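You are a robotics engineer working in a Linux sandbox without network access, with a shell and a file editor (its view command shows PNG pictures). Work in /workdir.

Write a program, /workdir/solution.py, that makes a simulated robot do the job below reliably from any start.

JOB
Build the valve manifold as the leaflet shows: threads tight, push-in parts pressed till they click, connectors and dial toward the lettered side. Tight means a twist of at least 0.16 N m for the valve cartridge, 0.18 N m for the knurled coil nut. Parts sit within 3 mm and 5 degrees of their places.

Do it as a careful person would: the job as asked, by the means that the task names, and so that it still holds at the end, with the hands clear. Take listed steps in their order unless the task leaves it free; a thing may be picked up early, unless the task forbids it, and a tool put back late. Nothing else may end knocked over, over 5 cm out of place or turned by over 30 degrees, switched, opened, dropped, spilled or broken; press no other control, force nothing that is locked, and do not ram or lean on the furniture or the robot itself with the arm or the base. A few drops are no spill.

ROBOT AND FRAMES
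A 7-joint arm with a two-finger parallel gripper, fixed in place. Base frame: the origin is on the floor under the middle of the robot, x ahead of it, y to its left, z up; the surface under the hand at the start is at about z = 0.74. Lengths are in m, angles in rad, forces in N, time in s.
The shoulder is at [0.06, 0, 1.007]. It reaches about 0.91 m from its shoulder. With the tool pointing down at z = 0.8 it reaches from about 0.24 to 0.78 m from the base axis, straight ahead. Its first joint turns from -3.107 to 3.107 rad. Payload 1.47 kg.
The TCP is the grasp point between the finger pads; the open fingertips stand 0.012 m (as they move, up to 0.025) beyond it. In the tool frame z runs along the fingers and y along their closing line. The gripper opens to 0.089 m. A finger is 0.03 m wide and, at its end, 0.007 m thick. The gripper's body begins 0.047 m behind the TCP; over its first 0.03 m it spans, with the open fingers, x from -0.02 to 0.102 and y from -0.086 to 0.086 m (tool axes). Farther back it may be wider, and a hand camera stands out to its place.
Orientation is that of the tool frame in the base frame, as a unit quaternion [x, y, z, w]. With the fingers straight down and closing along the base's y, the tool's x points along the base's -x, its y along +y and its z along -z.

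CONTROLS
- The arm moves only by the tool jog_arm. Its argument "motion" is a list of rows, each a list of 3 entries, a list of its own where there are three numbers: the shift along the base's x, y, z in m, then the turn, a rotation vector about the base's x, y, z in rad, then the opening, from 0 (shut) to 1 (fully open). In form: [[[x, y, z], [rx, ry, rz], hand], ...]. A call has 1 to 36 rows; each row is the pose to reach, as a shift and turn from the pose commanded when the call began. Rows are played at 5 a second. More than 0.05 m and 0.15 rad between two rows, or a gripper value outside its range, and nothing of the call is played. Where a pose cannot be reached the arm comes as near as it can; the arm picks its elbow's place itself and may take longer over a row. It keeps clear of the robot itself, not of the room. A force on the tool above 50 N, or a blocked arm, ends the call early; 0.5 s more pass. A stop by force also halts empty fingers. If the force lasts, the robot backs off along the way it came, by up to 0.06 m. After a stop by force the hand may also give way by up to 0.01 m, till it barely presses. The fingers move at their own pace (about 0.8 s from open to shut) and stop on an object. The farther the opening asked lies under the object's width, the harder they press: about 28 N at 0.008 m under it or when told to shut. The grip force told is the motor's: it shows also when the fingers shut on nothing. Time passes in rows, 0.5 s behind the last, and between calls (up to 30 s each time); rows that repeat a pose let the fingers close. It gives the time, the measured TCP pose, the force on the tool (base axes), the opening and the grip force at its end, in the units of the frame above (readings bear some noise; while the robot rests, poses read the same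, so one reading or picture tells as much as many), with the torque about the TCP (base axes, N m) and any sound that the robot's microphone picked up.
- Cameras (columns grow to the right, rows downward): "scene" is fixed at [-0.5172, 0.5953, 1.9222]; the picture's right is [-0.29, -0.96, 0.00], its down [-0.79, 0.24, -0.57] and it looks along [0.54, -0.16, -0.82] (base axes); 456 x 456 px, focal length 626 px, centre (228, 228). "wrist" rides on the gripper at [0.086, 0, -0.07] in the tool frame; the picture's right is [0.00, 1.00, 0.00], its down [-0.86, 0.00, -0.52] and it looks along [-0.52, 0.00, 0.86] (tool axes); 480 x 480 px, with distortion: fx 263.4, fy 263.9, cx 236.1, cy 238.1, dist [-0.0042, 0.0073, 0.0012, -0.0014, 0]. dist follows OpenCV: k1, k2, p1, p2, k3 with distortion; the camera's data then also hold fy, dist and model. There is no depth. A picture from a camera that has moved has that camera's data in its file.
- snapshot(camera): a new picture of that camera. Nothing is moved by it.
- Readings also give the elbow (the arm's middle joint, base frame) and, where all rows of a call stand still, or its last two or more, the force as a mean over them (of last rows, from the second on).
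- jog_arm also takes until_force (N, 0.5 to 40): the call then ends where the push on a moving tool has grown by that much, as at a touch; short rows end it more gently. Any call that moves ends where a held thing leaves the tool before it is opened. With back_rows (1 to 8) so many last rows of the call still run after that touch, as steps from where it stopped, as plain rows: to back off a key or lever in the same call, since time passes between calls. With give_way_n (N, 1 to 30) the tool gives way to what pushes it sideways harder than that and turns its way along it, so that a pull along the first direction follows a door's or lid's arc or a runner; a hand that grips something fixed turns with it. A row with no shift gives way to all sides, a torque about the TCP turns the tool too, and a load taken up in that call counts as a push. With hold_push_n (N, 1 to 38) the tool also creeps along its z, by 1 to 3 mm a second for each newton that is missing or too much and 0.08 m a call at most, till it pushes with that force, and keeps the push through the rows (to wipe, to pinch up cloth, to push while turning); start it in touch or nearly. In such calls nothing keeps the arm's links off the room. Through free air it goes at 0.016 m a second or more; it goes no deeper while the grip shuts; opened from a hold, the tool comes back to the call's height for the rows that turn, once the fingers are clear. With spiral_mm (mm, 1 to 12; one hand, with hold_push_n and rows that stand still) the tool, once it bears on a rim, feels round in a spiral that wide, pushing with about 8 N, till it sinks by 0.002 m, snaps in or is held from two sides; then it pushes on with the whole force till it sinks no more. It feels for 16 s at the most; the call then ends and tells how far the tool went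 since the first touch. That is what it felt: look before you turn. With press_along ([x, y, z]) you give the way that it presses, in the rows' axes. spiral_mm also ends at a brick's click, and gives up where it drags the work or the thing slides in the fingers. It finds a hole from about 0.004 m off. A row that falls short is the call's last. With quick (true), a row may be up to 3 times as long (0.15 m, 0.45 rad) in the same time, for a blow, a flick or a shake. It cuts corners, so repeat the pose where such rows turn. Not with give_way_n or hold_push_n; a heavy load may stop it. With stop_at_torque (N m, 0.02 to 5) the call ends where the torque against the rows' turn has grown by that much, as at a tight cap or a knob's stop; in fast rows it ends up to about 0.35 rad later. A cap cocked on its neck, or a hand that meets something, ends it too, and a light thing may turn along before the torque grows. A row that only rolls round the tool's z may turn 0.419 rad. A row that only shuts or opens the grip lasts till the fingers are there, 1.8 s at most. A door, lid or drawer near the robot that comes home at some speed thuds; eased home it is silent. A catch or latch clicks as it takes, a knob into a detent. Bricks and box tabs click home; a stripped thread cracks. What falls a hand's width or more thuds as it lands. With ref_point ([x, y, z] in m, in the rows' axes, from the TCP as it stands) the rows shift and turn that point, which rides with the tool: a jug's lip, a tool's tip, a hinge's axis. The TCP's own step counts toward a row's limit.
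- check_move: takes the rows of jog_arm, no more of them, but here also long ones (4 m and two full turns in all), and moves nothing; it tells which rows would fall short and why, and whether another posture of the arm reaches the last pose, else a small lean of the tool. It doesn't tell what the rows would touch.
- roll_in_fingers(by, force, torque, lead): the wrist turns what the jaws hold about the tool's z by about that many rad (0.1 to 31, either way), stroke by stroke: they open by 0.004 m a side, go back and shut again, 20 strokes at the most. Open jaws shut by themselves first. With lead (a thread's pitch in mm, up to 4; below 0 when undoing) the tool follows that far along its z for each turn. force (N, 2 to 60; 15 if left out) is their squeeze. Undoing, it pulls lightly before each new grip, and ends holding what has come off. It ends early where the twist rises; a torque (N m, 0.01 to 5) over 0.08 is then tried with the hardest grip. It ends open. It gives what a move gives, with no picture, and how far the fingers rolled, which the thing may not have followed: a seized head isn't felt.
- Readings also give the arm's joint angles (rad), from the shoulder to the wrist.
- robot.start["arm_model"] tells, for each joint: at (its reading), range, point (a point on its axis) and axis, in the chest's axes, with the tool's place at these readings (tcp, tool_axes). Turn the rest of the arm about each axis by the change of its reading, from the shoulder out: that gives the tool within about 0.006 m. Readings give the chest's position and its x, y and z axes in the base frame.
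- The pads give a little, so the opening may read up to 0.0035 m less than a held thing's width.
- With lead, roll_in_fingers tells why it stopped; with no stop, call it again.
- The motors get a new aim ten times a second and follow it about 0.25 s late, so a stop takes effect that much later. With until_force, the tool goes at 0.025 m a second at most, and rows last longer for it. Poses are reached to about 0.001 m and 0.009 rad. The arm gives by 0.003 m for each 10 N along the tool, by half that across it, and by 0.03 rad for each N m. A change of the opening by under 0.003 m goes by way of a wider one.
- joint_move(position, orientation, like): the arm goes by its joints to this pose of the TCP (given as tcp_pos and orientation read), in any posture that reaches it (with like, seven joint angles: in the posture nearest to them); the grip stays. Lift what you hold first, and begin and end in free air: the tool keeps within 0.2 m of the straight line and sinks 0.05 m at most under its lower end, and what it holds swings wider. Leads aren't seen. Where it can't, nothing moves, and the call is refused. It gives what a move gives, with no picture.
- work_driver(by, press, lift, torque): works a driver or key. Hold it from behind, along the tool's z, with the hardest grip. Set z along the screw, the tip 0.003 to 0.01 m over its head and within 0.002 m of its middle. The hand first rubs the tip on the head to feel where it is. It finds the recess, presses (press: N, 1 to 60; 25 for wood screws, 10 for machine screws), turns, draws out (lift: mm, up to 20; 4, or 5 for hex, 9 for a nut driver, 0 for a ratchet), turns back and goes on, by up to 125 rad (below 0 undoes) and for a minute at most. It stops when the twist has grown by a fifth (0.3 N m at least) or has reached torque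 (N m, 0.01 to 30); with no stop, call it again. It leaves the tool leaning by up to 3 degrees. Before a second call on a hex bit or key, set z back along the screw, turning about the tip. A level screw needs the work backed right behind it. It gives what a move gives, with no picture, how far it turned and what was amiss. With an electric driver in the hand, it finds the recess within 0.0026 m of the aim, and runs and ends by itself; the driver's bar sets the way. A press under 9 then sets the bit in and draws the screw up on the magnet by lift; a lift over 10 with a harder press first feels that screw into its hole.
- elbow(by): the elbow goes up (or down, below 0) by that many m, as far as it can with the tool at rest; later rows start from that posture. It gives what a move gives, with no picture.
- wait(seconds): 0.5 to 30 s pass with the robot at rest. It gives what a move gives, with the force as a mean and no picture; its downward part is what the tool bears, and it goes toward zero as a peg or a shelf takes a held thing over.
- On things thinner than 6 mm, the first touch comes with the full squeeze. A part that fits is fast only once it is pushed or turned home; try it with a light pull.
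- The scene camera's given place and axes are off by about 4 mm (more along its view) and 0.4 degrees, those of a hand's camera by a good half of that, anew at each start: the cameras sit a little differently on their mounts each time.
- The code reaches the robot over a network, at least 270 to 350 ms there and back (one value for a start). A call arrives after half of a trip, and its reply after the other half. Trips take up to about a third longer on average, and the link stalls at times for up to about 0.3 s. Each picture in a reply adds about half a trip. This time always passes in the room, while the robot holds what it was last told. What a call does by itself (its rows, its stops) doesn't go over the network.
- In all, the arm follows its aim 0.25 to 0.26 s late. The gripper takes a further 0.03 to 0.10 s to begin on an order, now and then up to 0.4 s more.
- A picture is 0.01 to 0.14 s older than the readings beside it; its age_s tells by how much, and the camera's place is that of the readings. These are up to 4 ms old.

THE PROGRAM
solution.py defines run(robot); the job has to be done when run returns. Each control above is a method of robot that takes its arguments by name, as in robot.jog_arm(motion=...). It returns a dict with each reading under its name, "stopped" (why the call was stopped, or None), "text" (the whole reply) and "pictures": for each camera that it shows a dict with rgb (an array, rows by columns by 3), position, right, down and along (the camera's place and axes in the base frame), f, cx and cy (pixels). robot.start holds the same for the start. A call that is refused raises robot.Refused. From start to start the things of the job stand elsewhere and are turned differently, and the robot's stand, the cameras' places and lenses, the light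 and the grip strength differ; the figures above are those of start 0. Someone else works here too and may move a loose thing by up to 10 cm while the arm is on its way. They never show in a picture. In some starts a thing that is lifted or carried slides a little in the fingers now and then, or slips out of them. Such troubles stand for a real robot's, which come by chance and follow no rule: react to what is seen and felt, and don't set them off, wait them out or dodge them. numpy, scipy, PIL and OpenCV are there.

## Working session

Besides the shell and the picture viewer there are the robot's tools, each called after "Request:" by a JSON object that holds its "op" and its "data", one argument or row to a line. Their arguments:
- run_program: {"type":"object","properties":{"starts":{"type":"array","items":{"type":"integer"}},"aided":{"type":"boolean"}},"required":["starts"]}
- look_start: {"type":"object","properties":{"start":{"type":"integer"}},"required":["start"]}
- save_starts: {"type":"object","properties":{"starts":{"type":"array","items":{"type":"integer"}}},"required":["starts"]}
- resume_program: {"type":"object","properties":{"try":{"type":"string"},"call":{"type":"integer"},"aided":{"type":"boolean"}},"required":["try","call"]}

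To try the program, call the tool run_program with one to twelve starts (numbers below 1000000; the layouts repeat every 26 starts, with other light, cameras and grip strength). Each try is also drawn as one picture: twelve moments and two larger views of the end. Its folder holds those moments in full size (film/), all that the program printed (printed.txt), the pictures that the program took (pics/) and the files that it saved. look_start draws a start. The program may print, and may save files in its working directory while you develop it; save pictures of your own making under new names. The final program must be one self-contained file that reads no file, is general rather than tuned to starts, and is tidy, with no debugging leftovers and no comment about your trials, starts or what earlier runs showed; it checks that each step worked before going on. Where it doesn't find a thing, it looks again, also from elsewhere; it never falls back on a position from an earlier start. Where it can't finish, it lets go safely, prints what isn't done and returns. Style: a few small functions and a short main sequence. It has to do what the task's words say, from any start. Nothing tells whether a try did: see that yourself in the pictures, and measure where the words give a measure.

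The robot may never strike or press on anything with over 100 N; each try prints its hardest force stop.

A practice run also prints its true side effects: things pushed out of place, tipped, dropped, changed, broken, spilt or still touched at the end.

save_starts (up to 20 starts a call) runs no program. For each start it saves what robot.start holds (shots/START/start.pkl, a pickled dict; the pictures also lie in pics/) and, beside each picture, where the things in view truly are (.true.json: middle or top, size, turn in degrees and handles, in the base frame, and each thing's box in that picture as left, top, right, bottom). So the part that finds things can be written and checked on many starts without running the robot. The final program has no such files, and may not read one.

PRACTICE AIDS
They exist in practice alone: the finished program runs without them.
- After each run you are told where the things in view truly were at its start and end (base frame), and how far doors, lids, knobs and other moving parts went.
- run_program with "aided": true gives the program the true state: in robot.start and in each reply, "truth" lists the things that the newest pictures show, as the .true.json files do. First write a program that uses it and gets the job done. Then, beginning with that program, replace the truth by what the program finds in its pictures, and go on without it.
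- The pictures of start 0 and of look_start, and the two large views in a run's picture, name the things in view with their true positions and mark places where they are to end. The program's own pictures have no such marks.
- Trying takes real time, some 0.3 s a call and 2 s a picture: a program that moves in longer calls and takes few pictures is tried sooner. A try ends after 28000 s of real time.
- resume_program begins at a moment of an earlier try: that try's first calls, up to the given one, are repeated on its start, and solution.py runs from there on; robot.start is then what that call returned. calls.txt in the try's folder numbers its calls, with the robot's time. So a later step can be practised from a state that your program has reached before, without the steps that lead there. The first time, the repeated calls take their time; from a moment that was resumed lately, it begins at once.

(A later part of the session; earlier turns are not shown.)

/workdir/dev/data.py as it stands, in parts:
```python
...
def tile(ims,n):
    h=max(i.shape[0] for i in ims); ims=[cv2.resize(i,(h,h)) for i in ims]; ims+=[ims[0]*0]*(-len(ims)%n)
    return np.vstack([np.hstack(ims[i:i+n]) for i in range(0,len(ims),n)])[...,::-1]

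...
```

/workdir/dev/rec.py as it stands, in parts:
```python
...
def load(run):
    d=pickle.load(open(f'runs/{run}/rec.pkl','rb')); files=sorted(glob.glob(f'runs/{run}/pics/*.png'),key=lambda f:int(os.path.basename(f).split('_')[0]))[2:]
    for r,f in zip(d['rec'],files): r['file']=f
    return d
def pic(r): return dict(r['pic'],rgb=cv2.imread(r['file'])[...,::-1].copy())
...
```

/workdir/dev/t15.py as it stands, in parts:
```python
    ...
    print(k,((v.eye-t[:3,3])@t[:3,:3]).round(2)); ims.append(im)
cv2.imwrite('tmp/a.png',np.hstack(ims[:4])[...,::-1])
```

```bash
cd /workdir; cat dev/f_plan.py dev/g_cell.py
```

```text
# ---------------------------------------------------------------- planning grasps

TURNS = np.arange(24) * np.pi / 12
ROUND = np.array([heading(turn) for turn in TURNS])
ALONG_X, ALONG_Y, ALONG_Z, FLATS = ROUND[::12], ROUND[6::12], np.array([UP, -UP]), ROUND[2::4]

# Where a part can be held: the two ends of the line that the pads meet, the width (all in mm) and the
# directions in which the fingers can close. A part is fitted by its first grip.
GRIPS = {
    "strainer": [((0, 0, 4), (0, 0, 18), 16.4, ROUND)],
    "poppet": [((0, 0, 7), (0, 0, 22), 13.6, ROUND)],
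    "cartridge": [((0, 0, 17), (0, 0, 29), 26, FLATS), ((0, 0, 33), (0, 0, 58), 14, ROUND),
                  ((-3, 0, 0), (3, 0, 76), 76, ALONG_Z)],
    "bung": [((0, 0, 10), (0, 0, 24), 20.8, ROUND)],
    "stopper": [((0, 0, 9), (0, 0, 23), 18.8, ROUND)],
    "coil": [((0, 0, 18), (0, 0, 40), 38, ROUND)],
    "nut": [((0, 0, 1), (0, 0, 15), 28, ROUND)],
    "connector": [((0, 0, 6), (0, 0, 26), 26, ALONG_Y), ((0, 0, 6), (0, 0, 26), 26, ALONG_X),
                  ((0, 0, 6), (0, 0, 26), 36, ROUND[3::6])],
    "gauge": [((-10, 0, 44), (10, 0, 44), 43, ALONG_Y), ((0, 0, 34), (0, 0, 58), 21, ALONG_X)],
}
LEANS = (0, 0.2, -0.2, 0.4, -0.44, -0.52, -0.6, 0.6, 0.8, 0.97, 1.05, 1.13)

Plan = namedtuple("Plan", "thing grasp width play goal")


def grasps(thing, step=None):
    """Ways to hold the thing, or for a step those by which it can be fitted.

    Each is a tool pose at the middle of the grip, the grip's width, the shifts from that pose at which the
    pads have enough of the thing, and the cost of each shift.
    """
    for rank, (start, end, width, closings) in enumerate(GRIPS[thing.kind][:1 if step else None]):
        line, width = apply(thing.frame, np.linspace(start, end, 15) / 1000), width / 1000
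        middle = line.mean(0)
        if step:
            offsets = [0] if step.torque else np.arange(-9, 10, 3), [(start[2] + end[2]) / 2 - 1000 * step.tips]
        else:
            offsets = np.arange(-9, 10, 3), np.arange(-3, 20, 1.5)
        across, depth = np.reshape(np.meshgrid(*offsets), (2, -1)) / 1000
        shifts = np.c_[across, 0 * depth, depth - tip_reach(width)]
        for closing in closings @ thing.frame[:3, :3].T:
            yaw = np.arctan2(closing[0], -closing[1])
            for lean in LEANS[:1 if step else None] if abs(closing[2]) < 0.17 else ():
                axes = hand_axes(yaw, lean)
                x, _, z = ((line - middle) @ axes).T[..., None]
                holds = (np.clip((depth - z) / 0.005, 0, 1) * (np.abs(across - x) < 0.014)).mean(0)
                costs = (rank + abs(lean) + 0.1 * abs(wrap(yaw - bearing(middle))) + 60 * np.abs(across)
                         + 10 * depth - 3 * holds)
                yield pose(middle, axes), width, shifts[holds > 0.3], costs[holds > 0.3]


def clear(points, tool, boxes, shifts=np.zeros((1, 3)), margin=0.0):
    """For each shift of the tool along its own axes, whether its boxes are clear of the bench and the points."""
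    lowest = (box_corners(boxes) @ tool[2, :3]).min() + tool[2, 3]
    free = lowest + shifts @ tool[2, :3] > BENCH + 0.0015
    local = (points - tool[:3, 3]) @ tool[:3, :3]
    local = local[np.abs(local[:, 1]) < boxes[:, 1, 1].max()]
    for low, high in boxes + [[-margin, 0, 0], [margin, 0, 0]]:
        if free.any():
            near = local[((local > low + shifts.min(0)) & (local < high + shifts.max(0))).all(1), None] - shifts[free]
            free[free] = ~((near > low) & (near < high)).all(2).any(0)
    return free


class Planner:
    """Finds poses in which the hand is in reach and clear of the bench and of these things."""

    def __init__(self, arm, things):
        self.arm, self.reached = arm, {}
        self.tree = cKDTree(np.vstack([thing.skin() for thing in things]))

    def around(self, tool):
        """The points of the things that the hand may meet at about this pose."""
        lists = self.tree.query_ball_point(apply(tool, [(0, 0, -0.03), (0, 0, -0.21)]), 0.16)
        return self.tree.data[lists[0] + lists[1]]

    def in_reach(self, tool):
        """Whether the arm can travel to this pose."""
        key = tuple(np.round(tool[:3] / (0.05, 0.05, 0.05, 0.01)).ravel())
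        if key not in self.reached:
            stages = [tool, lifted(tool), drawn_in(tool)]
            postures = list(itertools.takewhile(lambda angles: angles is not None, map(self.arm.posture, stages)))
            boxes = hand_boxes(0.04) + [[-0.01], [0.01]]
            self.reached[key] = (len(postures) == 3 and np.abs(np.diff(postures, axis=0)[:, 4::2]).max() < 0.7
                                 and reach_of(apply(stages[2], (0, 0, -0.25))) < 0.66
                                 and all(clear(self.around(at), at, boxes) for at in np.linspace(*stages[1:], 4)))
        return self.reached[key]

    def move(self, thing, goals, step=None, plays=(0.006, 0.003)):
        """A plan to bring the thing to one of these poses, with as much play round the fingers as can be had."""
        carries, own = np.reshape(goals, (-1, 4, 4)) @ np.linalg.inv(thing.frame), thing.skin()
        for play in plays:
            options = []
            for grasp, width, shifts, costs in grasps(thing, step):
                tools, boxes = carries @ grasp, hand_boxes(width + 0.003, play)
                fair = np.flatnonzero((np.abs(tools[:, 2, 1]) < 0.05) & (tools[:, 2, 2] < -0.4))
                if not len(fair) or not len(shifts):
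                    continue
                if (free := clear(np.vstack([own, self.around(grasp)]), grasp, boxes, shifts, 0.6 * play)).any():
                    fair = sorted(fair, key=lambda i: -tools[i, :3, 0] @ heading(bearing(tools[i, :3, 3])))
                    options.append((costs[free], shifts[free], grasp, width, boxes, fair))
            for costs, shifts, grasp, width, boxes, fair in sorted(options, key=lambda option: option[0].min()):
                for index in fair if self.in_reach(grasp @ pose(shifts[costs.argmin()])) else ():
                    tool = carries[index] @ grasp
                    if not clear(own[:0], tool, boxes, shifts).any():
                        break
                    free = clear(self.around(tool), tool, boxes, shifts, 0.6 * play)
                    shift = pose(shifts[np.where(free, costs, np.inf).argmin()])
                    if free.any() and self.in_reach(tool @ shift) and self.in_reach(grasp @ shift):
                        return Plan(thing, grasp @ shift, width, play, goals[index])
        return None

    def free_spots(self, outline, near, radius):
        """Roomy places well inside the bench and in easy reach, the best first."""
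        span = np.arange(-0.6, 0.6, 0.02)
        spots = grid(pose(SHOULDER * [1, 1, 0]), span, span).reshape(-1, 3)[:, :2]
        edges = ConvexHull(outline[:, :2]).equations
        spots = spots[((spots @ edges[:, :2].T + edges[:, 2]).max(1) < -0.07)
                      & (np.abs(distance(spots, SHOULDER[:2]) - 0.47) < 0.13)]
        room = cKDTree(self.tree.data[:, :2]).query(spots)[0] - radius
        chosen = []
        for index in np.argsort(0.05 * distance(spots, near[:2]) - np.minimum(room, 0.08)):
            if room[index] > 0.02 and all(distance(spots[index], spot) > 0.07 for spot in chosen):
                chosen.append(spots[index])
        return chosen[:8]

    def rearrange(self, thing, outline):
        """A plan to stand the thing up at a free spot, or else to lay it down where that can be done next."""
        def poses(rest, spots):
            yaws = TURNS[4:21:2] if thing.upright else TURNS[::2]     # what stands ends with its front not outward
            return [resting(thing.kind, rest, *spot, bearing(spot) + yaw).frame for spot in spots for yaw in yaws]

        spots = self.free_spots(outline, thing.middle, thing.shape.radius)
        plan = self.move(thing, poses(np.eye(3), spots))
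        inverted = thing.frame[2, 2] < -0.9
        rest = thing.shape.rests[-1 if thing.kind == "coil" else 1] if inverted else thing.frame[:3, :3]
        for spot in () if plan or thing.upright else spots:
            beds = [bed for bed in poses(rest, [spot])
                    if self.move(Thing(thing.kind, bed), poses(np.eye(3), [spot]), plays=[0.009])]
            rolls = [bed[:3, :3] @ spin(UP * turn) for bed in beds for turn in TURNS[:None if inverted else 1]]
            if plan := self.move(thing, [resting(thing.kind, roll, *spot, 0).frame for roll in rolls]):
                break
        return plan

    def look_pose(self, point, side):
        """A pose from which the hand camera has a close view of the point from about this side."""
        outward, boxes = bearing(point), hand_boxes(FULL_OPEN) + [[-0.015], [0.015]]
        for turn, away, lean in itertools.product((0, 0.4, -0.4), (0.11, 0.15, 0.2), (0, 0.25, 0.5, 0.75, -0.25)):
            axes = spin(heading(outward - np.pi / 2) * lean) @ hand_axes(side + turn)
            tool = pose(point - away * axes[:, 2], axes)
            if self.in_reach(tool) and clear(self.around(tool), tool, boxes):
                return tool
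        return None

# ---------------------------------------------------------------- knowing the bench

class Cell:
    """What is known of the bench and the things on it."""

    def __init__(self, arm):
        self.arm, self.mount = arm, np.zeros(6)
        self.block = self.outline = None
        self.furniture, self.loose, self.fitted = [], [], []

    def things(self, but=None):
        return [thing for thing in self.furniture + self.loose + self.fitted if thing is not but]

    def planner(self, but=None):
        return Planner(self.arm, self.things(but))

    def look(self, tool=None):
        """A sight from this pose, or from where the hand is."""
        if tool is not None:
            self.arm.travel(tool)
        sight = Sight(self.arm.picture(), self.arm.reply, self.mount)
        if self.outline is not None:
            sight.keep_to(self.outline)
        return sight

    def look_over(self, point, yaw):
        """A sight with the fingers pointing down at this point, or at the nearest one in reach."""
        for inward in sorted(np.arange(-0.1, 0.4, 0.02), key=abs):
            tool = pose(point - inward * heading(bearing(point)), hand_axes(yaw))
            if reach_of(tool[:3, 3]) < 0.6 and self.arm.posture(tool) is not None:
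                return self.look(tool)
        raise Trouble("a place is out of reach")

    def find_block(self):
        """The block's rough pose, from looks along the bench that begin at its middle."""
        scene = View(self.arm.picture("scene"))
        blue = scene.on_plane(np.argwhere(bench_pixels(log_shades(scene.rgb)))[:, ::-1], BENCH)
        middle = bearing(blue[distance(blue, SHOULDER) < 0.85].mean(0))
        for radius, turn in itertools.product((0.5, 0.36), (0, 0.4, -0.4, 0.8, -0.8, 1.2, -1.2)):
            point = SHOULDER * [1, 1, 0] + radius * heading(middle + turn) + UP * 1.03
            if (block := match_bores(dark_spots(self.look_over(point, middle + turn)))) is not None:
                return block
        raise Trouble("the block is not found")

    def sweep(self, block, aside=0.02):
        """Sights of the whole bench, from along a line through the block."""
        return [self.look_over(apply(block, (x, aside, 0.24)), yaw_of(block) + np.pi)
                for x in np.linspace(-0.54, 0.45, 7)]

    def survey(self):
        """Measures the block's pose and the camera's mounting, and finds all things on the bench."""
        block = self.find_block()
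        yaws = yaw_of(block) + np.array([0, np.pi / 2, np.pi])
        sights = [self.look_over(apply(block, (0, y, 0.15)), yaw) for y, yaw in zip((0.031, -0.014, 0.031), yaws)]
        sights += self.sweep(block)
        block, self.mount, error = calibrate(sights, block)
        if error > 0.4:
            raise Trouble("the views of the block do not agree")
        self.block, self.outline = Thing("block", block), bench_outline(sights[3:])
        for sight in sights:
            sight.keep_to(self.outline)
        self.furniture = [self.block] + discover(sights, [self.block], ("rack", "leaflet"), SHOULDER, 1.0, least=0.006)
        self.loose = discover(sights, self.furniture, PARTS, SHOULDER, 0.9)

    def search(self, aside):
        """Looks the bench over anew, and the tops of the block and the rack."""
        sights = self.sweep(self.block.frame, aside)
        self.loose = []
        for support in [None] + [thing for thing in self.furniture if thing.kind != "leaflet"]:
            self.loose += discover(sights, self.things(), PARTS, SHOULDER, 0.9, support=support)

    def inspect(self, thing):
        """Renews what is known around a loose thing by close looks from two sides; gives those sights."""
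        planner, level = self.planner(), thing.skin()[:, 2].min()
        walls = np.vstack([other.skin() for other in self.furniture if other.kind != "leaflet"])
        x, y, _ = thing.middle - walls[distance(walls, thing.middle).argmin()]
        tools = [planner.look_pose(thing.middle, np.arctan2(y, x) + turn) for turn in (-0.8, 0.8)]
        sights = [self.look(tool) for tool in tools if tool is not None]
        for index, other in enumerate(self.loose):
            if distance(other.middle, thing.middle) < 0.15:
                self.loose[index] = other is not thing and refit(other, sights, self.things(other)) or other
        self.loose.remove(thing)
        support = next((other for other in self.furniture if abs(other.skin()[:, 2].max() - level) < 0.003), None)
        self.loose += discover(sights, self.things(), PARTS, thing.middle, 0.13, support=support)
        return sights

    def find(self, kind):
        """A loose part of this kind that has just been seen from close by, and the sights of it."""
        asides = [0.02, -0.08, 0.12]
        for _ in range(12):
            parts = [thing for thing in self.loose if thing.kind == kind]
            if not parts and not asides:
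                break
            if not parts:
                self.search(asides.pop(0))
                continue
            guess = min(parts, key=lambda part: distance(part.middle, self.block.middle) + (not part.upright))
            sights = self.inspect(guess)
            for part in self.loose:
                if part.kind == kind and part not in parts and distance(part.middle, guess.middle) < 0.015:
                    return part, sights
        raise Trouble(f"no {kind} is found")
```

```bash
cd /workdir; cat dev/h_job.py dev/log.py dev/rec.py
```

```text
# ---------------------------------------------------------------- handling parts

def pick(cell, plan, sights):
    """Takes a part by the plan; gives the tool's pose as seen from the part."""
    arm, thing = cell.arm, plan.thing
    arm.grip(plan.width + 0.003 + 2 * plan.play)
    sight, others = cell.look(moved(plan.grasp, UP * 0.06)), cell.things(thing)
    seen = refit(thing, [sight], others)
    if not seen or distance(seen.middle, thing.middle) > 0.004:
        raise Trouble("the part is no longer where it was")
    grasp = moved(plan.grasp, (refit(thing, sights + [sight], others, 0.0008) or seen).middle - thing.middle)
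    if arm.feel_to(grasp) > 0.002:
        raise Trouble("something is in the way of the fingers")
    arm.settle_at(grasp)
    if abs(arm.grip(0) - plan.width) > 0.004:
        arm.grip(plan.width + 2 * plan.play)
        raise Trouble("the fingers missed the part")
    arm.load = arm.reply["opening"]
    cell.loose.remove(thing)
    error = (arm.tool[:3, 3] - grasp[:3, 3]) @ grasp[:3, :3] * [1, 0, 1]     # the fingers centre it along their y
    return np.linalg.inv(thing.frame) @ plan.grasp @ pose(error)


def put_down(cell, plan, goal, hold):
    """Sets the held part down on the bench in this pose."""
    arm, tool = cell.arm, goal @ hold
    arm.travel(moved(tool, UP * 0.025))
    arm.feel_to(moved(tool, -UP * 0.001), force=3)
    arm.grip(plan.width + 0.003 + 2 * plan.play)
    cell.loose.append(Thing(plan.thing.kind, goal))
    arm.rise(0.06, step=0.02)


def fetch(cell, step, seats):
    """Takes a part so that it can be brought to one of the seats; stands it up or makes room first if need be."""
    for _ in range(5):
        part, sights = cell.find(step.kind)
        if part.upright and (plan := cell.planner(part).move(part, seats, step)):
            return plan, pick(cell, plan, sights)
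        for thing in sorted(cell.loose, key=lambda other: distance(other.middle, part.middle))[:3]:
            if plan := cell.planner(thing).rearrange(thing, cell.outline):
                put_down(cell, plan, plan.goal, pick(cell, plan, sights))
                break
    raise Trouble(f"no {step.kind} can be taken")


# ---------------------------------------------------------------- fitting parts

def feel_in(arm, step, seat):
    """Lowers the held part toward its seat, and feels round and pushes if it stops short; tells if it clicked."""
    left, heard = arm.feel_to(moved(seat, -UP * 0.0005), force=4), arm.reply.get("heard")
    if left > step.thread + 0.0015 or step.finish is press_home and not heard:
        heard = arm.jog(rest=3, hold_push_n=25 if step.finish is press_home else 8, spiral_mm=3).get("heard")
    if not heard and arm.tool[2, 3] - seat[2, 3] > step.thread + 0.005:
        raise Trouble(f"the {step.kind} does not go in")
    return bool(heard)


def let_go(arm, plan):
    arm.grip(plan.width + 0.003 + 2 * plan.play)


def standing_proud(arm, part, push=0):
    """Touches a fitted part's top with the shut fingers, or pushes on it; tells how far it stands too high."""
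    top = pose((*part.frame[:2, 3], part.skin()[:, 2].max() + tip_reach(0)), hand_axes(yaw_of(arm.aim) + np.pi))
    arm.jog(moved(top, UP * 0.02), 0.02)
    arm.grip(0)
    arm.feel_to(moved(top, -UP * 0.003), force=3)
    if push:
        arm.jog(rest=12, hold_push_n=push)
    height = arm.tool[2, 3] - top[2, 3]
    arm.rise(0.02)
    return height


def drop_in(cell, step, plan, seat, clicked):
    """Lets the part fall down its bore, and feels that it is gone."""
    arm = cell.arm
    let_go(arm, plan)
    arm.jog(moved(seat, UP * 0.0005), rest=2)
    if arm.grip(0) > 0.005:
        arm.load = arm.reply["opening"]
        raise Trouble(f"the {step.kind} sticks in the bore's mouth")


def press_home(cell, step, plan, seat, clicked):
    """Lets go of a part that has clicked, and presses on the top of one that has not."""
    let_go(cell.arm, plan)
    if not clicked and standing_proud(cell.arm, Thing(step.kind, plan.goal), push=35) > 0.001:
        raise Trouble(f"the {step.kind} does not click home")


def screw_home(cell, step, plan, seat, clicked):
    """Screws the part down till the twist is high enough, and feels that it is down."""
    arm = cell.arm
    for _ in range(6):
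        why = arm.roll(25, step.torque)
        slip = re.search(r"about ([\d.]+) N m", why)
        if "rose to the torque" in why or slip and float(slip[1]) >= 0.2:
            if standing_proud(arm, Thing(step.kind, plan.goal)) < 0.0015:
                return
            arm.grip(plan.width + 0.014)
        arm.jog(pose(seat[:3, 3] + UP * 0.003, hand_axes(yaw_of(arm.aim) + np.pi)), 0.01)
    raise Trouble(f"the {step.kind} does not get tight")


def turn_square(cell, step, plan, seat, clicked):
    """Lets go of the coil, and turns it on its stem till its terminal is seen to face the lettered side."""
    arm, coil = cell.arm, Thing(step.kind, plan.goal)
    for _ in range(3):
        let_go(arm, plan)
        patches = patches_at([cell.look(coil_view(cell, coil))], cell.things(), coil.middle, 0.05)
        turn = max(np.arange(-0.6, 0.6, 0.006), key=lambda turn: score(Thing("coil", coil.frame @ flat_pose(0, 0, 0, turn)), patches))
        if abs(turn) < 0.035:
            return
        arm.travel(moved(seat, UP * 0.05))
        arm.feel_to(seat)
        arm.grip(0)
        arm.jog(seat @ flat_pose(0, 0, 0, turn), rest=2)
    raise Trouble("the coil does not sit square")


def coil_view(cell, coil):
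    return pose(apply(coil.frame, (0, 0, 0.13)), hand_axes(yaw_of(coil.frame) + np.pi / 2))


# A step's heights are those of the part's foot over the block's top: where it first meets its place (mouth) and
# where it is let go (seat). The fingertips stand at tips over the foot.
Step = namedtuple("Step", "kind bores finish tips mouth seat yaws aside thread torque", defaults=(TURNS, 0, 0, 0))
FRONT = -np.pi / 2
STEPS = (
    Step("strainer", (5, 6), drop_in, 0.009, 0, -0.007),
    Step("cartridge", (5, 6), screw_home, 0.0195, 0, -0.017, thread=0.006, torque=0.4),
    Step("poppet", (3, 4), drop_in, 0.011, 0, -0.009),
    Step("bung", (3, 4), press_home, 0.0125, 0, -0.0098),
    Step("stopper", (0, 1, 2), press_home, 0.0115, 0, -0.009),
    Step("coil", (5, 6), turn_square, 0.020, 0.059, 0.012, [FRONT]),
    Step("nut", (5, 6), screw_home, 0.003, 0.060, 0.0525, thread=0.0075, torque=0.26),
    Step("connector", (5, 6), press_home, 0.008, 0.042, 0.0325, [FRONT, -FRONT], aside=-0.0345),
    Step("gauge", (7,), press_home, 0.034, 0, -0.012, [FRONT]),
)


def fit(cell, step, bore):
    """Fetches a part and fits it at this bore."""
    arm, (x, y, _) = cell.arm, BORES[bore]
    plan, hold = fetch(cell, step, [cell.block.frame @ flat_pose(x, y + step.aside, step.seat, yaw) for yaw in step.yaws])
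    try:
        seat = plan.goal @ hold
        above = moved(seat, UP * (step.mouth - step.seat + 0.012))
        cell.look(moved(above, UP * 0.02))
        arm.settle_at(above)
        seat = moved(seat, (arm.aim - above)[:3, 3] * [1, 1, 0])
        step.finish(cell, step, plan, seat, feel_in(arm, step, seat))
    except (Trouble, arm.robot.Refused):
        if arm.load:
            put_down(cell, plan, plan.thing.frame, hold)
        raise
    if step.finish is not drop_in:
        cell.fitted.append(Thing(step.kind, plan.goal))


def persist(arm, action, *arguments):
    """Does the action, and tries it again after trouble."""
    for attempts_left in range(4, -1, -1):
        try:
            return action(*arguments)
        except (Trouble, arm.robot.Refused) as trouble:
            print(f"Trouble: {trouble}.")
            if not attempts_left:
                raise
            arm.note(arm.robot.wait(seconds=0.5))


def run(robot):
    arm = Arm(robot)
    cell, to_do = Cell(arm), [(step, bore) for step in STEPS for bore in step.bores]
    try:
        persist(arm, cell.survey)
        while to_do:
            persist(arm, fit, cell, *to_do[0])
            to_do.pop(0)
        print("The manifold is built.")
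    except (Trouble, robot.Refused):
        print("Not fitted:", ", ".join(step.kind for step, _ in to_do))
    arm.jog(lifted(arm.aim))


import pickle, time, sys, traceback
SKIP=('stopped','text','clock','tcp_pos','orientation','ft_force','torque','opening','gripper_force','joint angles','elbow','chest position','chest axes','pictures','truth',"joints allow a turn about the tool's z of")
LOGF=open('log.txt','w'); REC=[]; STATE={}
def L(*a): print(*a,file=LOGF,flush=True)
def callers(n=4,skip=2):
    f=sys._getframe(skip); names=[]
    while f and len(names)<n and f.f_code.co_name not in('run','<module>','persist'):
        if not f.f_code.co_name.startswith(('w_','<')): names.append(f.f_code.co_name)
        f=f.f_back
    return '<'.join(names)
def desc(t): return t and '%s(%.4f %.4f %.3f yaw %.0f tilt %.0f)'%(t.kind,*t.middle,np.degrees(yaw_of(t.frame)),np.degrees(np.arccos(np.clip(t.frame[2,2],-1,1))))
def wrapped(owner,name):
    def deco(w):
        old=owner[name] if isinstance(owner,dict) else getattr(owner,name)
        def w_new(*a,**k): return w(old,*a,**k)
        owner.__setitem__(name,w_new) if isinstance(owner,dict) else setattr(owner,name,w_new)
    return deco
G=globals()
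@wrapped(Arm,'note')
def w_note(old,arm,l,goal=None):
    STATE['n']=STATE.get('n',0)+1
    extra={k:v for k,v in l.items() if k not in SKIP and not k.startswith('stopped in')}
    t=tool_pose(l); g=t if goal is None else goal; e=t[:3,3]-g[:3,3]; r=rotvec(t[:3,:3]@g[:3,:3].T)
    L('  #%d %6.1f'%(STATE['n'],l['clock']),callers(),l['tcp_pos'],'e','%.1f %.1f %.1f'%tuple(e*1000),'r %.0f %.0f %.0f'%tuple(r*1000),'F',extra.pop('mean force',l['ft_force']),'T',l['torque'],'w',l['opening'],l['gripper_force'],(l['stopped'] or '').split('; the commanded')[0],extra or '')
    return old(arm,l,goal)
@wrapped(Arm,'picture')
def w_picture(old,arm,camera='wrist'):
    STATE['n']=STATE.get('n',0)+1
    r=arm.robot.snapshot(camera=camera); p=r['pictures'][camera]; c=STATE.get('cell')
    REC.append(dict(n=STATE['n'],who=callers(),camera=camera,pic={k:v for k,v in p.items() if k!='rgb'},reply={k:v for k,v in arm.reply.items() if k not in('pictures','truth')},truth=r.get('truth'),step=STATE.get('step'),hold=STATE.get('hold'),
        things=c and [(t.kind,t.frame) for t in c.things()]))
    STATE['truth']=r.get('truth'); L('  #%d picture'%STATE['n'],callers())
    return p
def versus(t):
    c=[u for u in STATE.get('truth') or [] if u['name'].endswith(t.kind)]
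    if not c: return ''
    u=min(c,key=lambda u:distance(u['centre'],t.middle))
    return 'true %s yaw %s tilt %s err %.1f %.1f'%(u['centre'],u['yaw'],u['tilt'],*(1000*(t.middle-u['centre'])[:2]))
@wrapped(Cell,'survey')
def w_survey(old,cell):
    STATE['cell']=cell; t=time.process_time(); old(cell)
    L('SURVEY cpu %.0f'%(time.process_time()-t),(cell.mount*1000).round(1),*map(desc,cell.furniture))
    for t in cell.loose: L('    ',desc(t),versus(t))
    have=sorted(t.kind for t in cell.loose); want=sorted(s.kind for s in STEPS for b in s.bores)
    if have!=want: print('survey differs',[k for k in set(have+want) if have.count(k)>want.count(k)],'lack',[k for k in set(have+want) if have.count(k)<want.count(k)])
@wrapped(Cell,'search')
def w_search(old,cell,*a):
    old(cell,*a); print('search',STATE['n'],STATE.get('step')); L('SEARCH',*map(desc,cell.loose))
@wrapped(Cell,'inspect')
def w_inspect(old,cell,thing):
    r=old(cell,thing); L('INSPECT',desc(thing),len(r),'->',*[desc(t)+' '+versus(t) for t in cell.loose if distance(t.middle,thing.middle)<.03]); return r
@wrapped(G,'calibrate')
def w_cal(old,*a):
    r=old(*a); L('CAL',r[0][:2,3],np.degrees(yaw_of(r[0])),r[2]); return r
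@wrapped(G,'pick')
def w_pick(old,cell,plan,*a):
    L('PICK',desc(plan.thing),'width',plan.width,'play',plan.play,'lean %.2f'%np.arcsin(plan.grasp[2,0]),'to',desc(Thing(plan.thing.kind,plan.goal)))
    STATE['hold']=None; STATE['hold']=r=old(cell,plan,*a); return r
@wrapped(G,'put_down')
def w_put(old,cell,plan,*a):
    print('put down',desc(plan.thing),STATE['n']); return old(cell,plan,*a)
@wrapped(G,'standing_proud')
def w_proud(old,*a,**k):
    r=old(*a,**k); L('PROUD %.1f'%(1000*r)); return r
@wrapped(G,'fit')
def w_fit(old,cell,step,bore):
    STATE['step']=(step.kind,bore); L('FIT',step.kind,bore); t=time.process_time()
    try: old(cell,step,bore)
    except Exception as e:
        L('TROUBLE',e); print(step.kind,bore,'#',STATE['n'],end=' '); raise
    L('DONE',step.kind,bore,'cpu %.1f'%(time.process_time()-t))
@wrapped(G,'run')
def w_run(old,robot):
    try: old(robot)
    finally:
        c=STATE.get('cell')
        pickle.dump(dict(rec=REC,mount=c and c.mount,outline=c and c.outline,model=robot.start['arm_model']),open('rec.pkl','wb'))
        print('clock',c and c.arm.reply['clock'],'calls',STATE.get('n'))
exec(open('/workdir/dev/core.py').read()); exec(open('/workdir/dev/data.py').read())
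import sys,types
def load(run):
    d=pickle.load(open(f'runs/{run}/rec.pkl','rb')); files=sorted(glob.glob(f'runs/{run}/pics/*.png'),key=lambda f:int(os.path.basename(f).split('_')[0]))[2:]
    for r,f in zip(d['rec'],files): r['file']=f
    return d
def pic(r): return dict(r['pic'],rgb=cv2.imread(r['file'])[...,::-1].copy())
def sight(d,r,keep=True):
    s=Sight(pic(r),r['reply'],d['mount'])
    if keep: s.keep_to(d['outline'])
    return s
```

```bash
cd /workdir; ls runs | tail -30; ls tmp | head -80; ls runs/015_start13; cat dev/t12.py dev/t16.py dev/t17.py dev/data.py
```

```text
002_start1
004_start0
005_start0
006_start0
007_start0
008_start1
008_start11
008_start13
008_start15
008_start17
008_start18
008_start2
008_start21
008_start24
008_start4
008_start7
008_start9
009_start4
010_start4
011_start4
012_start4
013_start4
014_start4
015_start13
015_start18
015_start2
015_start4
016_start13
S.pkl
a.png
b.png
geo.py
mount0.npy
o1
o2
sets.pkl
world0.pkl
world1.pkl
world10.pkl
world11.pkl
world2.pkl
world3.pkl
world4.pkl
world5.pkl
world6.pkl
world7.pkl
world8.pkl
world9.pkl
calls.txt
film
film.png
log.txt
pics
printed.txt
rec.pkl
solution.py
exec(open('/workdir/dev/core.py').read()); exec(open('/workdir/dev/data.py').read())
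import sys,time,types
cv2.setNumThreads(1)
sets=pickle.load(open('tmp/sets.pkl','rb'))
for k in map(int,sys.argv[1:]):
    f,d,block,mount=sets[k]
    cache=f'tmp/world{k}.pkl'
    scene=View(d['start']['pictures']['scene'])
    blue = scene.on_plane(np.argwhere(bench_pixels(log_shades(scene.rgb)))[:, ::-1], BENCH)
    print(f[-16:-9],'bearing',round(bearing(blue[distance(blue, SHOULDER) < 0.85].mean(0)),2),round(bearing(apply(block,(0,.03,0))),2),'r',round(reach_of(apply(block,(0,.03,0))),2))
    if not os.path.exists(cache):
        S=[Sight(r['pictures']['wrist'],a,mount) for tag,r,a in d['views'] if tag in('survey','cal')]
        block,mount,e=calibrate(S,block); o=bench_outline(S[3:])
        for s in S: s.keep_to(o)
        W=[Thing('block',block)]; W+=discover(S,W,('rack','leaflet'),SHOULDER,1,.006); t=time.time()
        F=discover(S,W,PARTS,SHOULDER,.9); print('  %.0fs e %.2f'%(time.time()-t,e),compare(F,all_truth(d)))
        pickle.dump((o,[(t.kind,t.frame) for t in W],[(t.kind,t.frame) for t in F]),open(cache,'wb'))
    o,W,F=pickle.load(open(cache,'rb'))
    cell=Cell(Arm(types.SimpleNamespace(start=d['start']))); cell.outline=o
    cell.furniture=[Thing(*t) for t in W]; cell.block=cell.furniture[0]; cell.loose=[Thing(*t) for t in F]
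    out=[]
    for step in STEPS:
        for bore in step.bores:
            x,y,_=BORES[bore]; seats=[cell.block.frame @ flat_pose(x, y + step.aside, step.seat, yaw) for yaw in step.yaws]
            parts=[t for t in cell.loose if t.kind==step.kind]
            if not parts: out.append('NO '+step.kind); continue
            part=min(parts, key=lambda part: distance(part.middle, cell.block.middle) + (not part.upright)); t=time.time()
            walls = np.vstack([other.skin() for other in cell.furniture if other.kind != 'leaflet']); dx, dy, _ = part.middle - walls[distance(walls, part.middle).argmin()]
            looks=[cell.planner().look_pose(part.middle,np.arctan2(dy,dx)+turn) is not None for turn in (-.8,.8)]
            if not all(looks): out.append(f'looks {step.kind} {looks} r={reach_of(part.middle):.2f}')
            for i in range(5):
                plan=part.upright and cell.planner(part).move(part,seats,step)
                if plan: break
                plan=cell.planner(part).rearrange(part,o)
                if not plan:
                    out.append(f'STUCK {step.kind} r={reach_of(part.middle):.2f} up={part.upright}')
                    for th in sorted(cell.loose,key=lambda x:distance(x.middle,part.middle))[1:3]:
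                        if plan:=cell.planner(th).rearrange(th,o): out.append(f'moved {th.kind}'); cell.loose.remove(th); cell.loose.append(Thing(th.kind,plan.goal)); break
                    else: break
                    continue
                out.append(f'[{step.kind} up={part.upright} r={reach_of(part.middle):.2f} w={plan.width:.3f} lean {np.arcsin(plan.grasp[2,0]):.2f} play {plan.play}]')
                cell.loose.remove(part); part=Thing(part.kind,plan.goal); cell.loose.append(part)
            cell.loose.remove(part)
            if plan and plan.play<.006: out.append(f'tight {step.kind}')
            if step.finish is not drop_in: cell.fitted.append(Thing(step.kind,seats[0]))
            if time.time()-t>8: out.append(f'slow {step.kind} {time.time()-t:.0f}')
    print('  ',*out,flush=True)
exec(open('/workdir/dev/rec.py').read())
for run in sys.argv[1:]:
    d=load(run); print(run,len(d['rec']),d['rec'][-1]['file'],d['rec'][-1]['n']); last={}
    for r in d['rec']:
        if not r['truth']: continue
        if r['who']=='look<fit':
            k=r['step'][0]; t=tool_pose(r['reply']); th=Thing(k,t@np.linalg.inv(r['hold']))
            c=[u for u in r['truth'] if u['name'].endswith(k)]
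            if c:
                u=min(c,key=lambda u:distance(u['centre'],th.middle)); print('   hand',k,(1000*(u['centre']-th.middle)@t[:3,:3]).round(0),u['tilt'],end=';')
        cur=[(u['name'].split()[-1][:4],u['centre'][:2],u['yaw']) for u in r['truth'] if u['name'].split()[-1] in('block','coil','cartridge') and (u['name'].endswith('block') or .8<u['centre'][2]<.816)]
        if cur!=last.get(0): print('\n',r['n'],r['step'],cur,end=''); last[0]=cur
    print()
exec(open('/workdir/dev/rec.py').read())
sets=pickle.load(open('tmp/sets.pkl','rb')); rng=np.random.default_rng(0)
for f,d,block,mount in sets:
    V=[View(r['pictures']['wrist']) for t,r,_ in d['views'] if t in('cal','survey')]
    b,m,e=calibrate(V,block); out=[]
    for off in ((0,0,0),(.004,-.003,.02),(.02,0,0)):
        q,share=follow_edges(V[1],b@flat_pose(off[0],off[1],0,off[2])); rel=np.linalg.inv(b)@q
        out.append('%5.2f %5.2f %5.2f (%.2f)'%(*(rel[:2,3]*1000),np.degrees(yaw_of(rel)),share))
    print(f[-16:-9],*out,sep=' | ')
import glob,json,pickle,os
KIND={'strainer':'strainer','coil':'coil','poppet':'poppet','cartridge':'cartridge','nut':'nut','connector':'connector','bung':'bung','stopper':'stopper','gauge':'gauge'}
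def true_thing(t):
    k=KIND.get(t['name'].split()[-1])
    if k is None or t['tilt']>3: return None
    off=-90 if k in('coil','connector','gauge') else 0
    return resting(k,np.eye(3),*t['centre'][:2],np.radians(t['yaw']+off))
def load_set(f):
    d=pickle.load(open(f,'rb'))
    cal=[View(r['pictures']['wrist']) for t,r,_ in d['views'] if t=='cal']
    block,mount,e=calibrate(cal,match_bores(dark_spots(cal[1])))
    return d,block,mount
def outline_img(s,things,gain=1.3,mask=True):
    im=np.clip(s.rgb*gain,0,255).astype(np.uint8); p=Patch(s,[])
    if mask: im[~s.evidence.any(2)]//=2
    for t in things:
        c=p.render(t); im[(c!=np.roll(c,1,0))|(c!=np.roll(c,1,1))]=(255,0,255)
    return im
def tile(ims,n):
    h=max(i.shape[0] for i in ims); ims=[cv2.resize(i,(h,h)) for i in ims]; ims+=[ims[0]*0]*(-len(ims)%n)
    return np.vstack([np.hstack(ims[i:i+n]) for i in range(0,len(ims),n)])[...,::-1]

def all_truth(d):
    T=[]
    for tr in [d['start']['truth']]+[r['truth'] for _,r,_ in d['views']]:
        for t in tr:
            if t['name'].split()[-1] in KIND and all(distance(t['centre'],u['centre'])>.005 for u in T): T.append(t)
    return T
def compare(F,T,quals=None):
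    left=list(F); errs=[]; msg=[]
    for t in T:
        k=t['name'].split()[-1]; c=[f for f in left if distance(f.middle[:2],t['centre'][:2])<.012]
        if not c: msg.append(f"MISS {k} {t['centre']}"); continue
        f=min(c,key=lambda f:distance(f.middle,t['centre'])); left.remove(f); tilt=np.degrees(np.arccos(np.clip(f.frame[2,2],-1,1)))
        if f.kind!=k or abs(tilt-t['tilt'])>10: msg.append(f"WRONG {k}/{t['tilt']} as {f.kind}/{tilt:.0f}"); continue
        errs.append(1000*distance(f.middle[:2],t['centre'][:2])); th=true_thing(t)
        if th and k in('coil','connector','gauge','cartridge'):
            m=dict(coil=360,gauge=360,connector=180,cartridge=60)[k]; e=(np.degrees(yaw_of(f.frame)-yaw_of(th.frame))+m/2)%m-m/2
            if abs(e)>(4 if m>60 else 10): msg.append(f'yaw {k} {e:.0f}')
        if errs[-1]>2: msg.append(f'off {k} {errs[-1]:.1f}')
    msg+=[f'EXTRA {f.kind} {f.middle.round(3)} up={f.upright}' for f in left]
    return f'n={len(F)}/{len(T)} err {np.mean(errs):.1f} max {np.max(errs):.1f} '+'; '.join(msg)
```

View /workdir/start0/pics/000_scene.png

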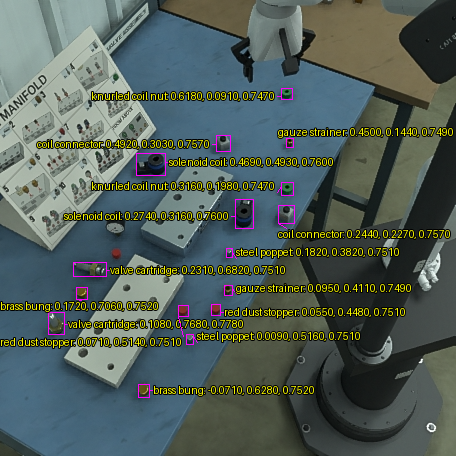

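```bash
cd /workdir; ls runs/015_start13/film; cat runs/015_start13/printed.txt | tail -30; grep -n "FIT gauge" -A70 runs/015_start13/log.txt | cut -c1-220
```

```text
00_0s.png
01_68s.png
02_97s.png
03_149s.png
04_195s.png
05_357s.png
06_500s.png
07_692s.png
08_854s.png
09_1175s.png
10_1441s.png
11_1684s.png
put down cartridge(0.7304 0.3872 0.778 yaw 102 tilt 0) 139
put down stopper(0.5283 0.5296 0.751 yaw 147 tilt 0) 331
put down stopper(0.6062 0.2507 0.749 yaw -10 tilt 90) 382
put down stopper(0.5007 -0.2197 0.749 yaw -37 tilt 90) 406
The manifold is built.
clock 1683.4 calls 666
733:FIT gauge 7
734-  #632 1623.3 jog<travel<look<inspect [0.5284, 0.0784, 0.9299] e 0.8 0.6 -0.4 r 0 -0 -2 F [-0.3, -0.4, 0.3] T [0.01, 0.0, 0.01] w 0.041 0.2  
735-  #633 1624.9 swing<travel<look<inspect [0.5199, 0.2858, 0.9361] e -0.0 0.5 0.2 r 1 -4 -2 F [-0.3, 0.1, 0.4] T [0.0, -0.02, -0.01] w 0.041 0.0  
736-  #634 1626.5 swing<travel<look<inspect [0.4113, 0.4863, 0.93] e 0.3 -0.3 0.0 r -0 -4 -3 F [-0.9, 0.4, 0.0] T [0.01, 0.04, -0.03] w 0.041 0.1  
737-  #635 1628.0 jog<travel<look<inspect [0.4642, 0.5577, 0.9301] e 1.9 0.0 0.1 r 3 -3 -3 F [0.9, 0.4, 0.4] T [0.02, -0.01, -0.01] w 0.041 0.0  
738-  #636 1629.4 jog<travel<look<inspect [0.4622, 0.5575, 0.8825] e -0.1 -0.2 -0.5 r 3 -3 -3 F [-0.3, -0.5, -0.7] T [0.0, 0.01, -0.02] w 0.041 0.0  
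739-  #637 picture look<inspect<find<fetch
740-  #638 1631.4 jog<travel<look<inspect [0.4623, 0.5573, 0.9289] e 0.0 -0.4 -1.1 r 3 -3 -3 F [-0.3, 0.8, -0.9] T [0.01, 0.01, 0.01] w 0.041 0.1  
741-  #639 1633.1 jog<travel<look<inspect [0.4119, 0.4866, 0.931] e 0.9 0.0 1.0 r 4 -5 -3 F [0.5, -0.4, -0.4] T [0.04, -0.02, 0.01] w 0.041 0.0  
742-  #640 1635.9 swing<travel<look<inspect [0.4116, 0.4866, 0.9299] e 0.6 0.0 -0.1 r 2 -1 1 F [0.0, 0.5, 0.1] T [-0.05, 0.01, 0.04] w 0.041 0.1  
743-  #641 1637.5 jog<travel<look<inspect [0.4634, 0.5562, 0.9298] e 1.1 -1.5 -0.2 r 1 2 1 F [0.4, -0.8, 0.9] T [-0.01, 0.01, -0.02] w 0.041 0.0  
744-  #642 1639.0 jog<travel<look<inspect [0.4628, 0.5576, 0.8837] e 0.5 -0.1 0.7 r 1 2 -1 F [0.6, 0.7, -0.4] T [0.0, 0.03, 0.02] w 0.041 0.1  
745-  #643 picture look<inspect<find<fetch
746-INSPECT gauge(0.4623 0.5577 0.773 yaw 47 tilt 0) 2 -> gauge(0.4614 0.5580 0.773 yaw -133 tilt 0) 
747-PICK gauge(0.4614 0.5580 0.773 yaw -133 tilt 0) width 0.043 play 0.006 lean 0.00 to gauge(0.5632 0.0015 0.803 yaw 180 tilt 0)
748-  #644 1642.6 jog<grip<pick<fetch [0.4628, 0.5577, 0.884] e 0.5 0.0 1.0 r 2 -1 -1 F [0.39, -0.11, 0.09] T [-0.03, 0.0, 0.0] w 0.058 0.1  
749-  #645 1643.8 jog<travel<look<pick [0.4627, 0.5568, 0.9298] e 0.4 -0.9 -0.2 r 2 -1 -1 F [0.3, 0.7, 0.8] T [-0.02, 0.0, -0.01] w 0.058 0.0  
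750-  #646 1645.4 jog<travel<look<pick [0.4122, 0.4854, 0.9316] e 1.2 -1.2 1.6 r 4 -2 1 F [-1.0, -0.9, 0.0] T [0.0, -0.01, 0.01] w 0.058 0.1  
751-  #647 1648.2 swing<travel<look<pick [0.4101, 0.4873, 0.9297] e -0.3 0.2 -0.3 r -2 -1 -1 F [-0.3, -0.2, 1.1] T [-0.01, -0.01, -0.02] w 0.058 0.0  
752-  #648 1649.9 jog<travel<look<pick [0.4609, 0.5575, 0.9285] e -0.5 -0.5 -1.5 r -1 2 2 F [-0.1, 0.3, -0.4] T [-0.02, 0.0, -0.01] w 0.058 0.1  
753-  #649 1651.5 jog<travel<look<pick [0.4621, 0.5566, 0.8577] e 0.7 -1.4 0.1 r -1 2 2 F [0.5, 0.1, -0.4] T [-0.02, -0.01, 0.01] w 0.058 0.1  
754-  #650 picture look<pick<fetch<fit
755-  #651 1656.4 jog<feel_to<pick<fetch [0.4617, 0.5577, 0.7977] e 0.2 -0.7 0.1 r 0 0 2 F [-0.2, 0.5, 0.1] T [0.03, 0.0, 0.0] w 0.058 0.1  
756-  #652 1657.9 jog<settle_at<pick<fetch [0.4617, 0.5578, 0.7981] e 0.2 -0.6 0.5 r 0 0 2 F [-0.06, -0.21, -0.11] T [-0.03, -0.02, 0.01] w 0.058 0.1  
757-  #653 1659.2 jog<settle_at<pick<fetch [0.4612, 0.5593, 0.7977] e -0.1 0.3 0.7 r 0 0 2 F [0.0, -0.1, 0.3] T [0.01, 0.0, 0.01] w 0.058 0.0  
758-  #654 1661.1 jog<grip<pick<fetch [0.4612, 0.5592, 0.7976] e -0.1 0.2 0.6 r -2 -1 2 F [-0.01, -0.23, -0.31] T [0.01, 0.01, -0.01] w 0.043 28.1  
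759-  #655 1663.0 jog<travel<look<fit [0.4608, 0.5599, 0.9306] e -0.5 0.9 0.6 r -2 -1 2 F [-0.5, 0.4, -0.2] T [0.01, 0.0, -0.01] w 0.043 28.0  
760-  #656 1664.6 jog<travel<look<fit [0.4106, 0.489, 0.9312] e 0.7 1.6 1.2 r 1 -2 -1 F [0.8, -0.3, -1.3] T [0.0, 0.0, 0.01] w 0.043 27.9  
761-  #657 1666.4 swing<travel<look<fit [0.5536, 0.254, 0.9341] e 0.5 -0.9 0.5 r -0 3 1 F [0.3, -0.4, -1.3] T [-0.05, 0.0, 0.01] w 0.0425 27.3  
762-  #658 1668.8 swing<travel<look<fit [0.5643, 0.0033, 0.9308] e 0.7 1.8 0.8 r -2 4 0 F [0.9, -0.4, 0.3] T [-0.04, 0.03, -0.02] w 0.0425 27.7  
763-  #659 1671.0 jog<travel<look<fit [0.5645, 0.0014, 0.8711] e 0.9 -0.1 -0.5 r -2 2 0 F [0.4, 0.2, -0.3] T [0.0, 0.06, 0.02] w 0.0425 28.2  
764-  #660 picture look<fit
765-  #661 1673.6 jog<settle_at<fit [0.5641, 0.0028, 0.8508] e 0.5 1.3 -0.8 r -2 2 0 F [0.32, -0.08, -0.92] T [0.02, 0.01, -0.02] w 0.0425 28.0  
766-  #662 1674.9 jog<settle_at<fit [0.5634, 0.0016, 0.8524] e 0.3 1.5 0.0 r -2 2 0 F [0.2, 1.0, -0.4] T [0.01, 0.02, 0.0] w 0.0425 27.5  
767-  #663 1676.9 jog<feel_to<feel_in<fit [0.5632, 0.0005, 0.8383] e 0.1 0.4 11.2 r 0 2 0 F [-0.2, 0.0, -1.6] T [0.02, 0.06, 0.02] w 0.0425 27.8 stopped in row 6: the force on the tool changed by as much as was asked 
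768-  #664 1680.4 jog<feel_in<fit [0.562, 0.0017, 0.8275] e 0.0 0.0 0.0 r 0 0 0 F [-3.23, 1.9, 6.52] T [0.01, -0.02, 0.01] w 0.0425 26.7 stopped in row 4: it sank and bears again, or is held from two sides {'the tool wen
769-  #665 1681.9 jog<grip<let_go<press_home [0.562, 0.0017, 0.8275] e 0.0 0.0 0.0 r 0 0 0 F [0.0, 0.32, 0.04] T [-0.02, -0.02, -0.03] w 0.0575 0.0  
770-DONE gauge 7 cpu 2.7
771-  #666 1683.4 jog [0.563, 0.0009, 0.9291] e 1.0 -0.8 -1.4 r -0 -2 0 F [0.3, 0.0, -1.1] T [0.01, 0.0, -0.03] w 0.0575 0.1  
```

View /workdir/runs/015_start13/film.png

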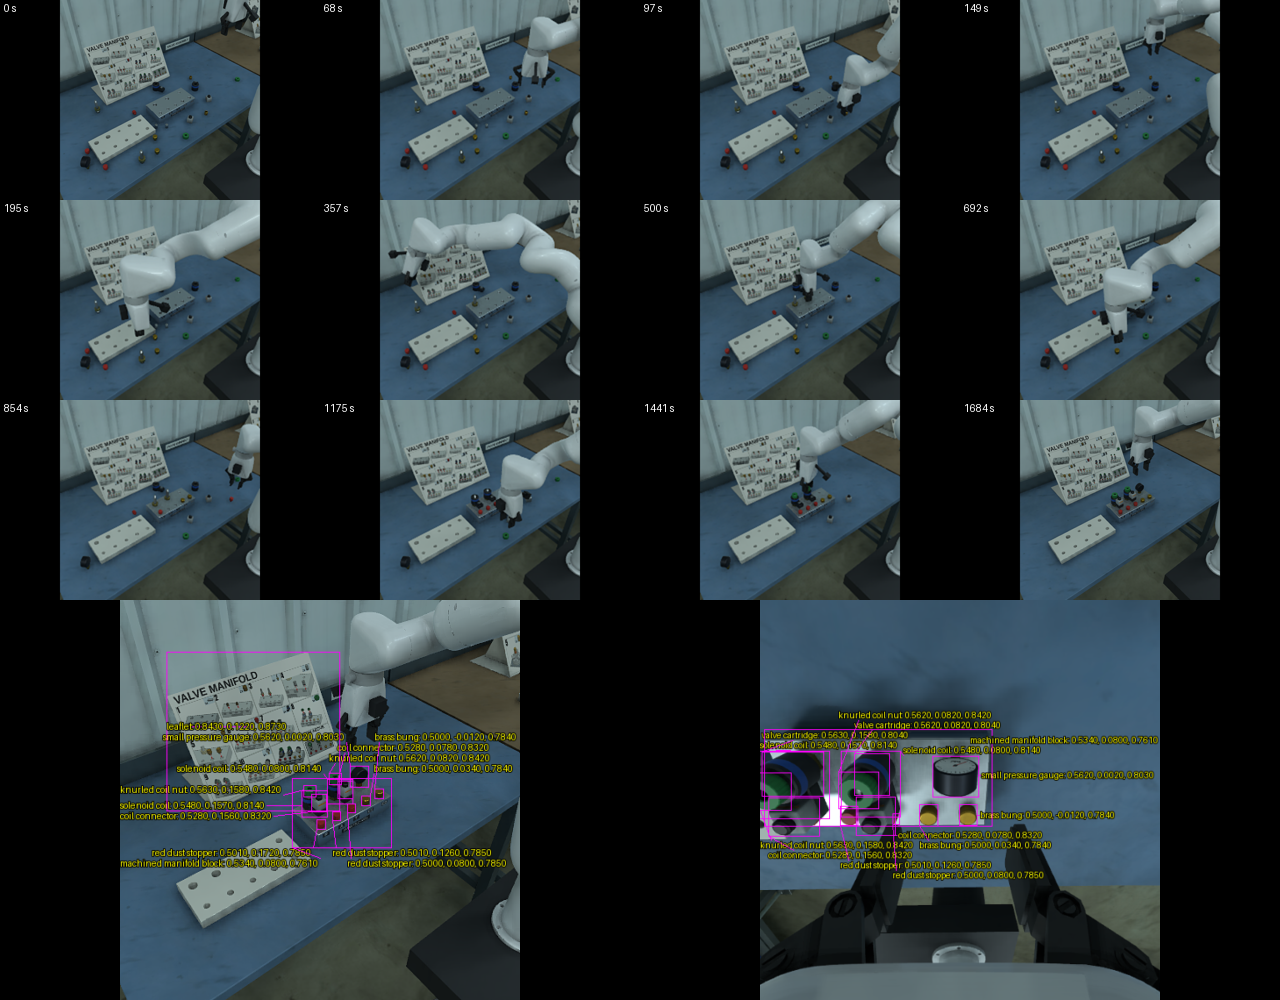

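```bash
cd /workdir; cat > dev/t18.py <<'E'
exec(open('/workdir/dev/rec.py').read())
d=load(sys.argv[1]); ns=list(map(int,sys.argv[2:])); ims=[]
for r in d['rec']:
    if r['n'] in ns:
        im=np.clip(pic(r)['rgb']*1.5,0,255).astype(np.uint8); cv2.putText(im,str(r['n']),(5,20),0,.7,(255,255,0),2); ims.append(im)
cv2.imwrite('tmp/a.png',tile(ims,min(3,len(ims)) if len(ims)!=4 else 2))
E
python dev/t18.py 015_start13 637 643 650 660
```

```text
(no output)
```

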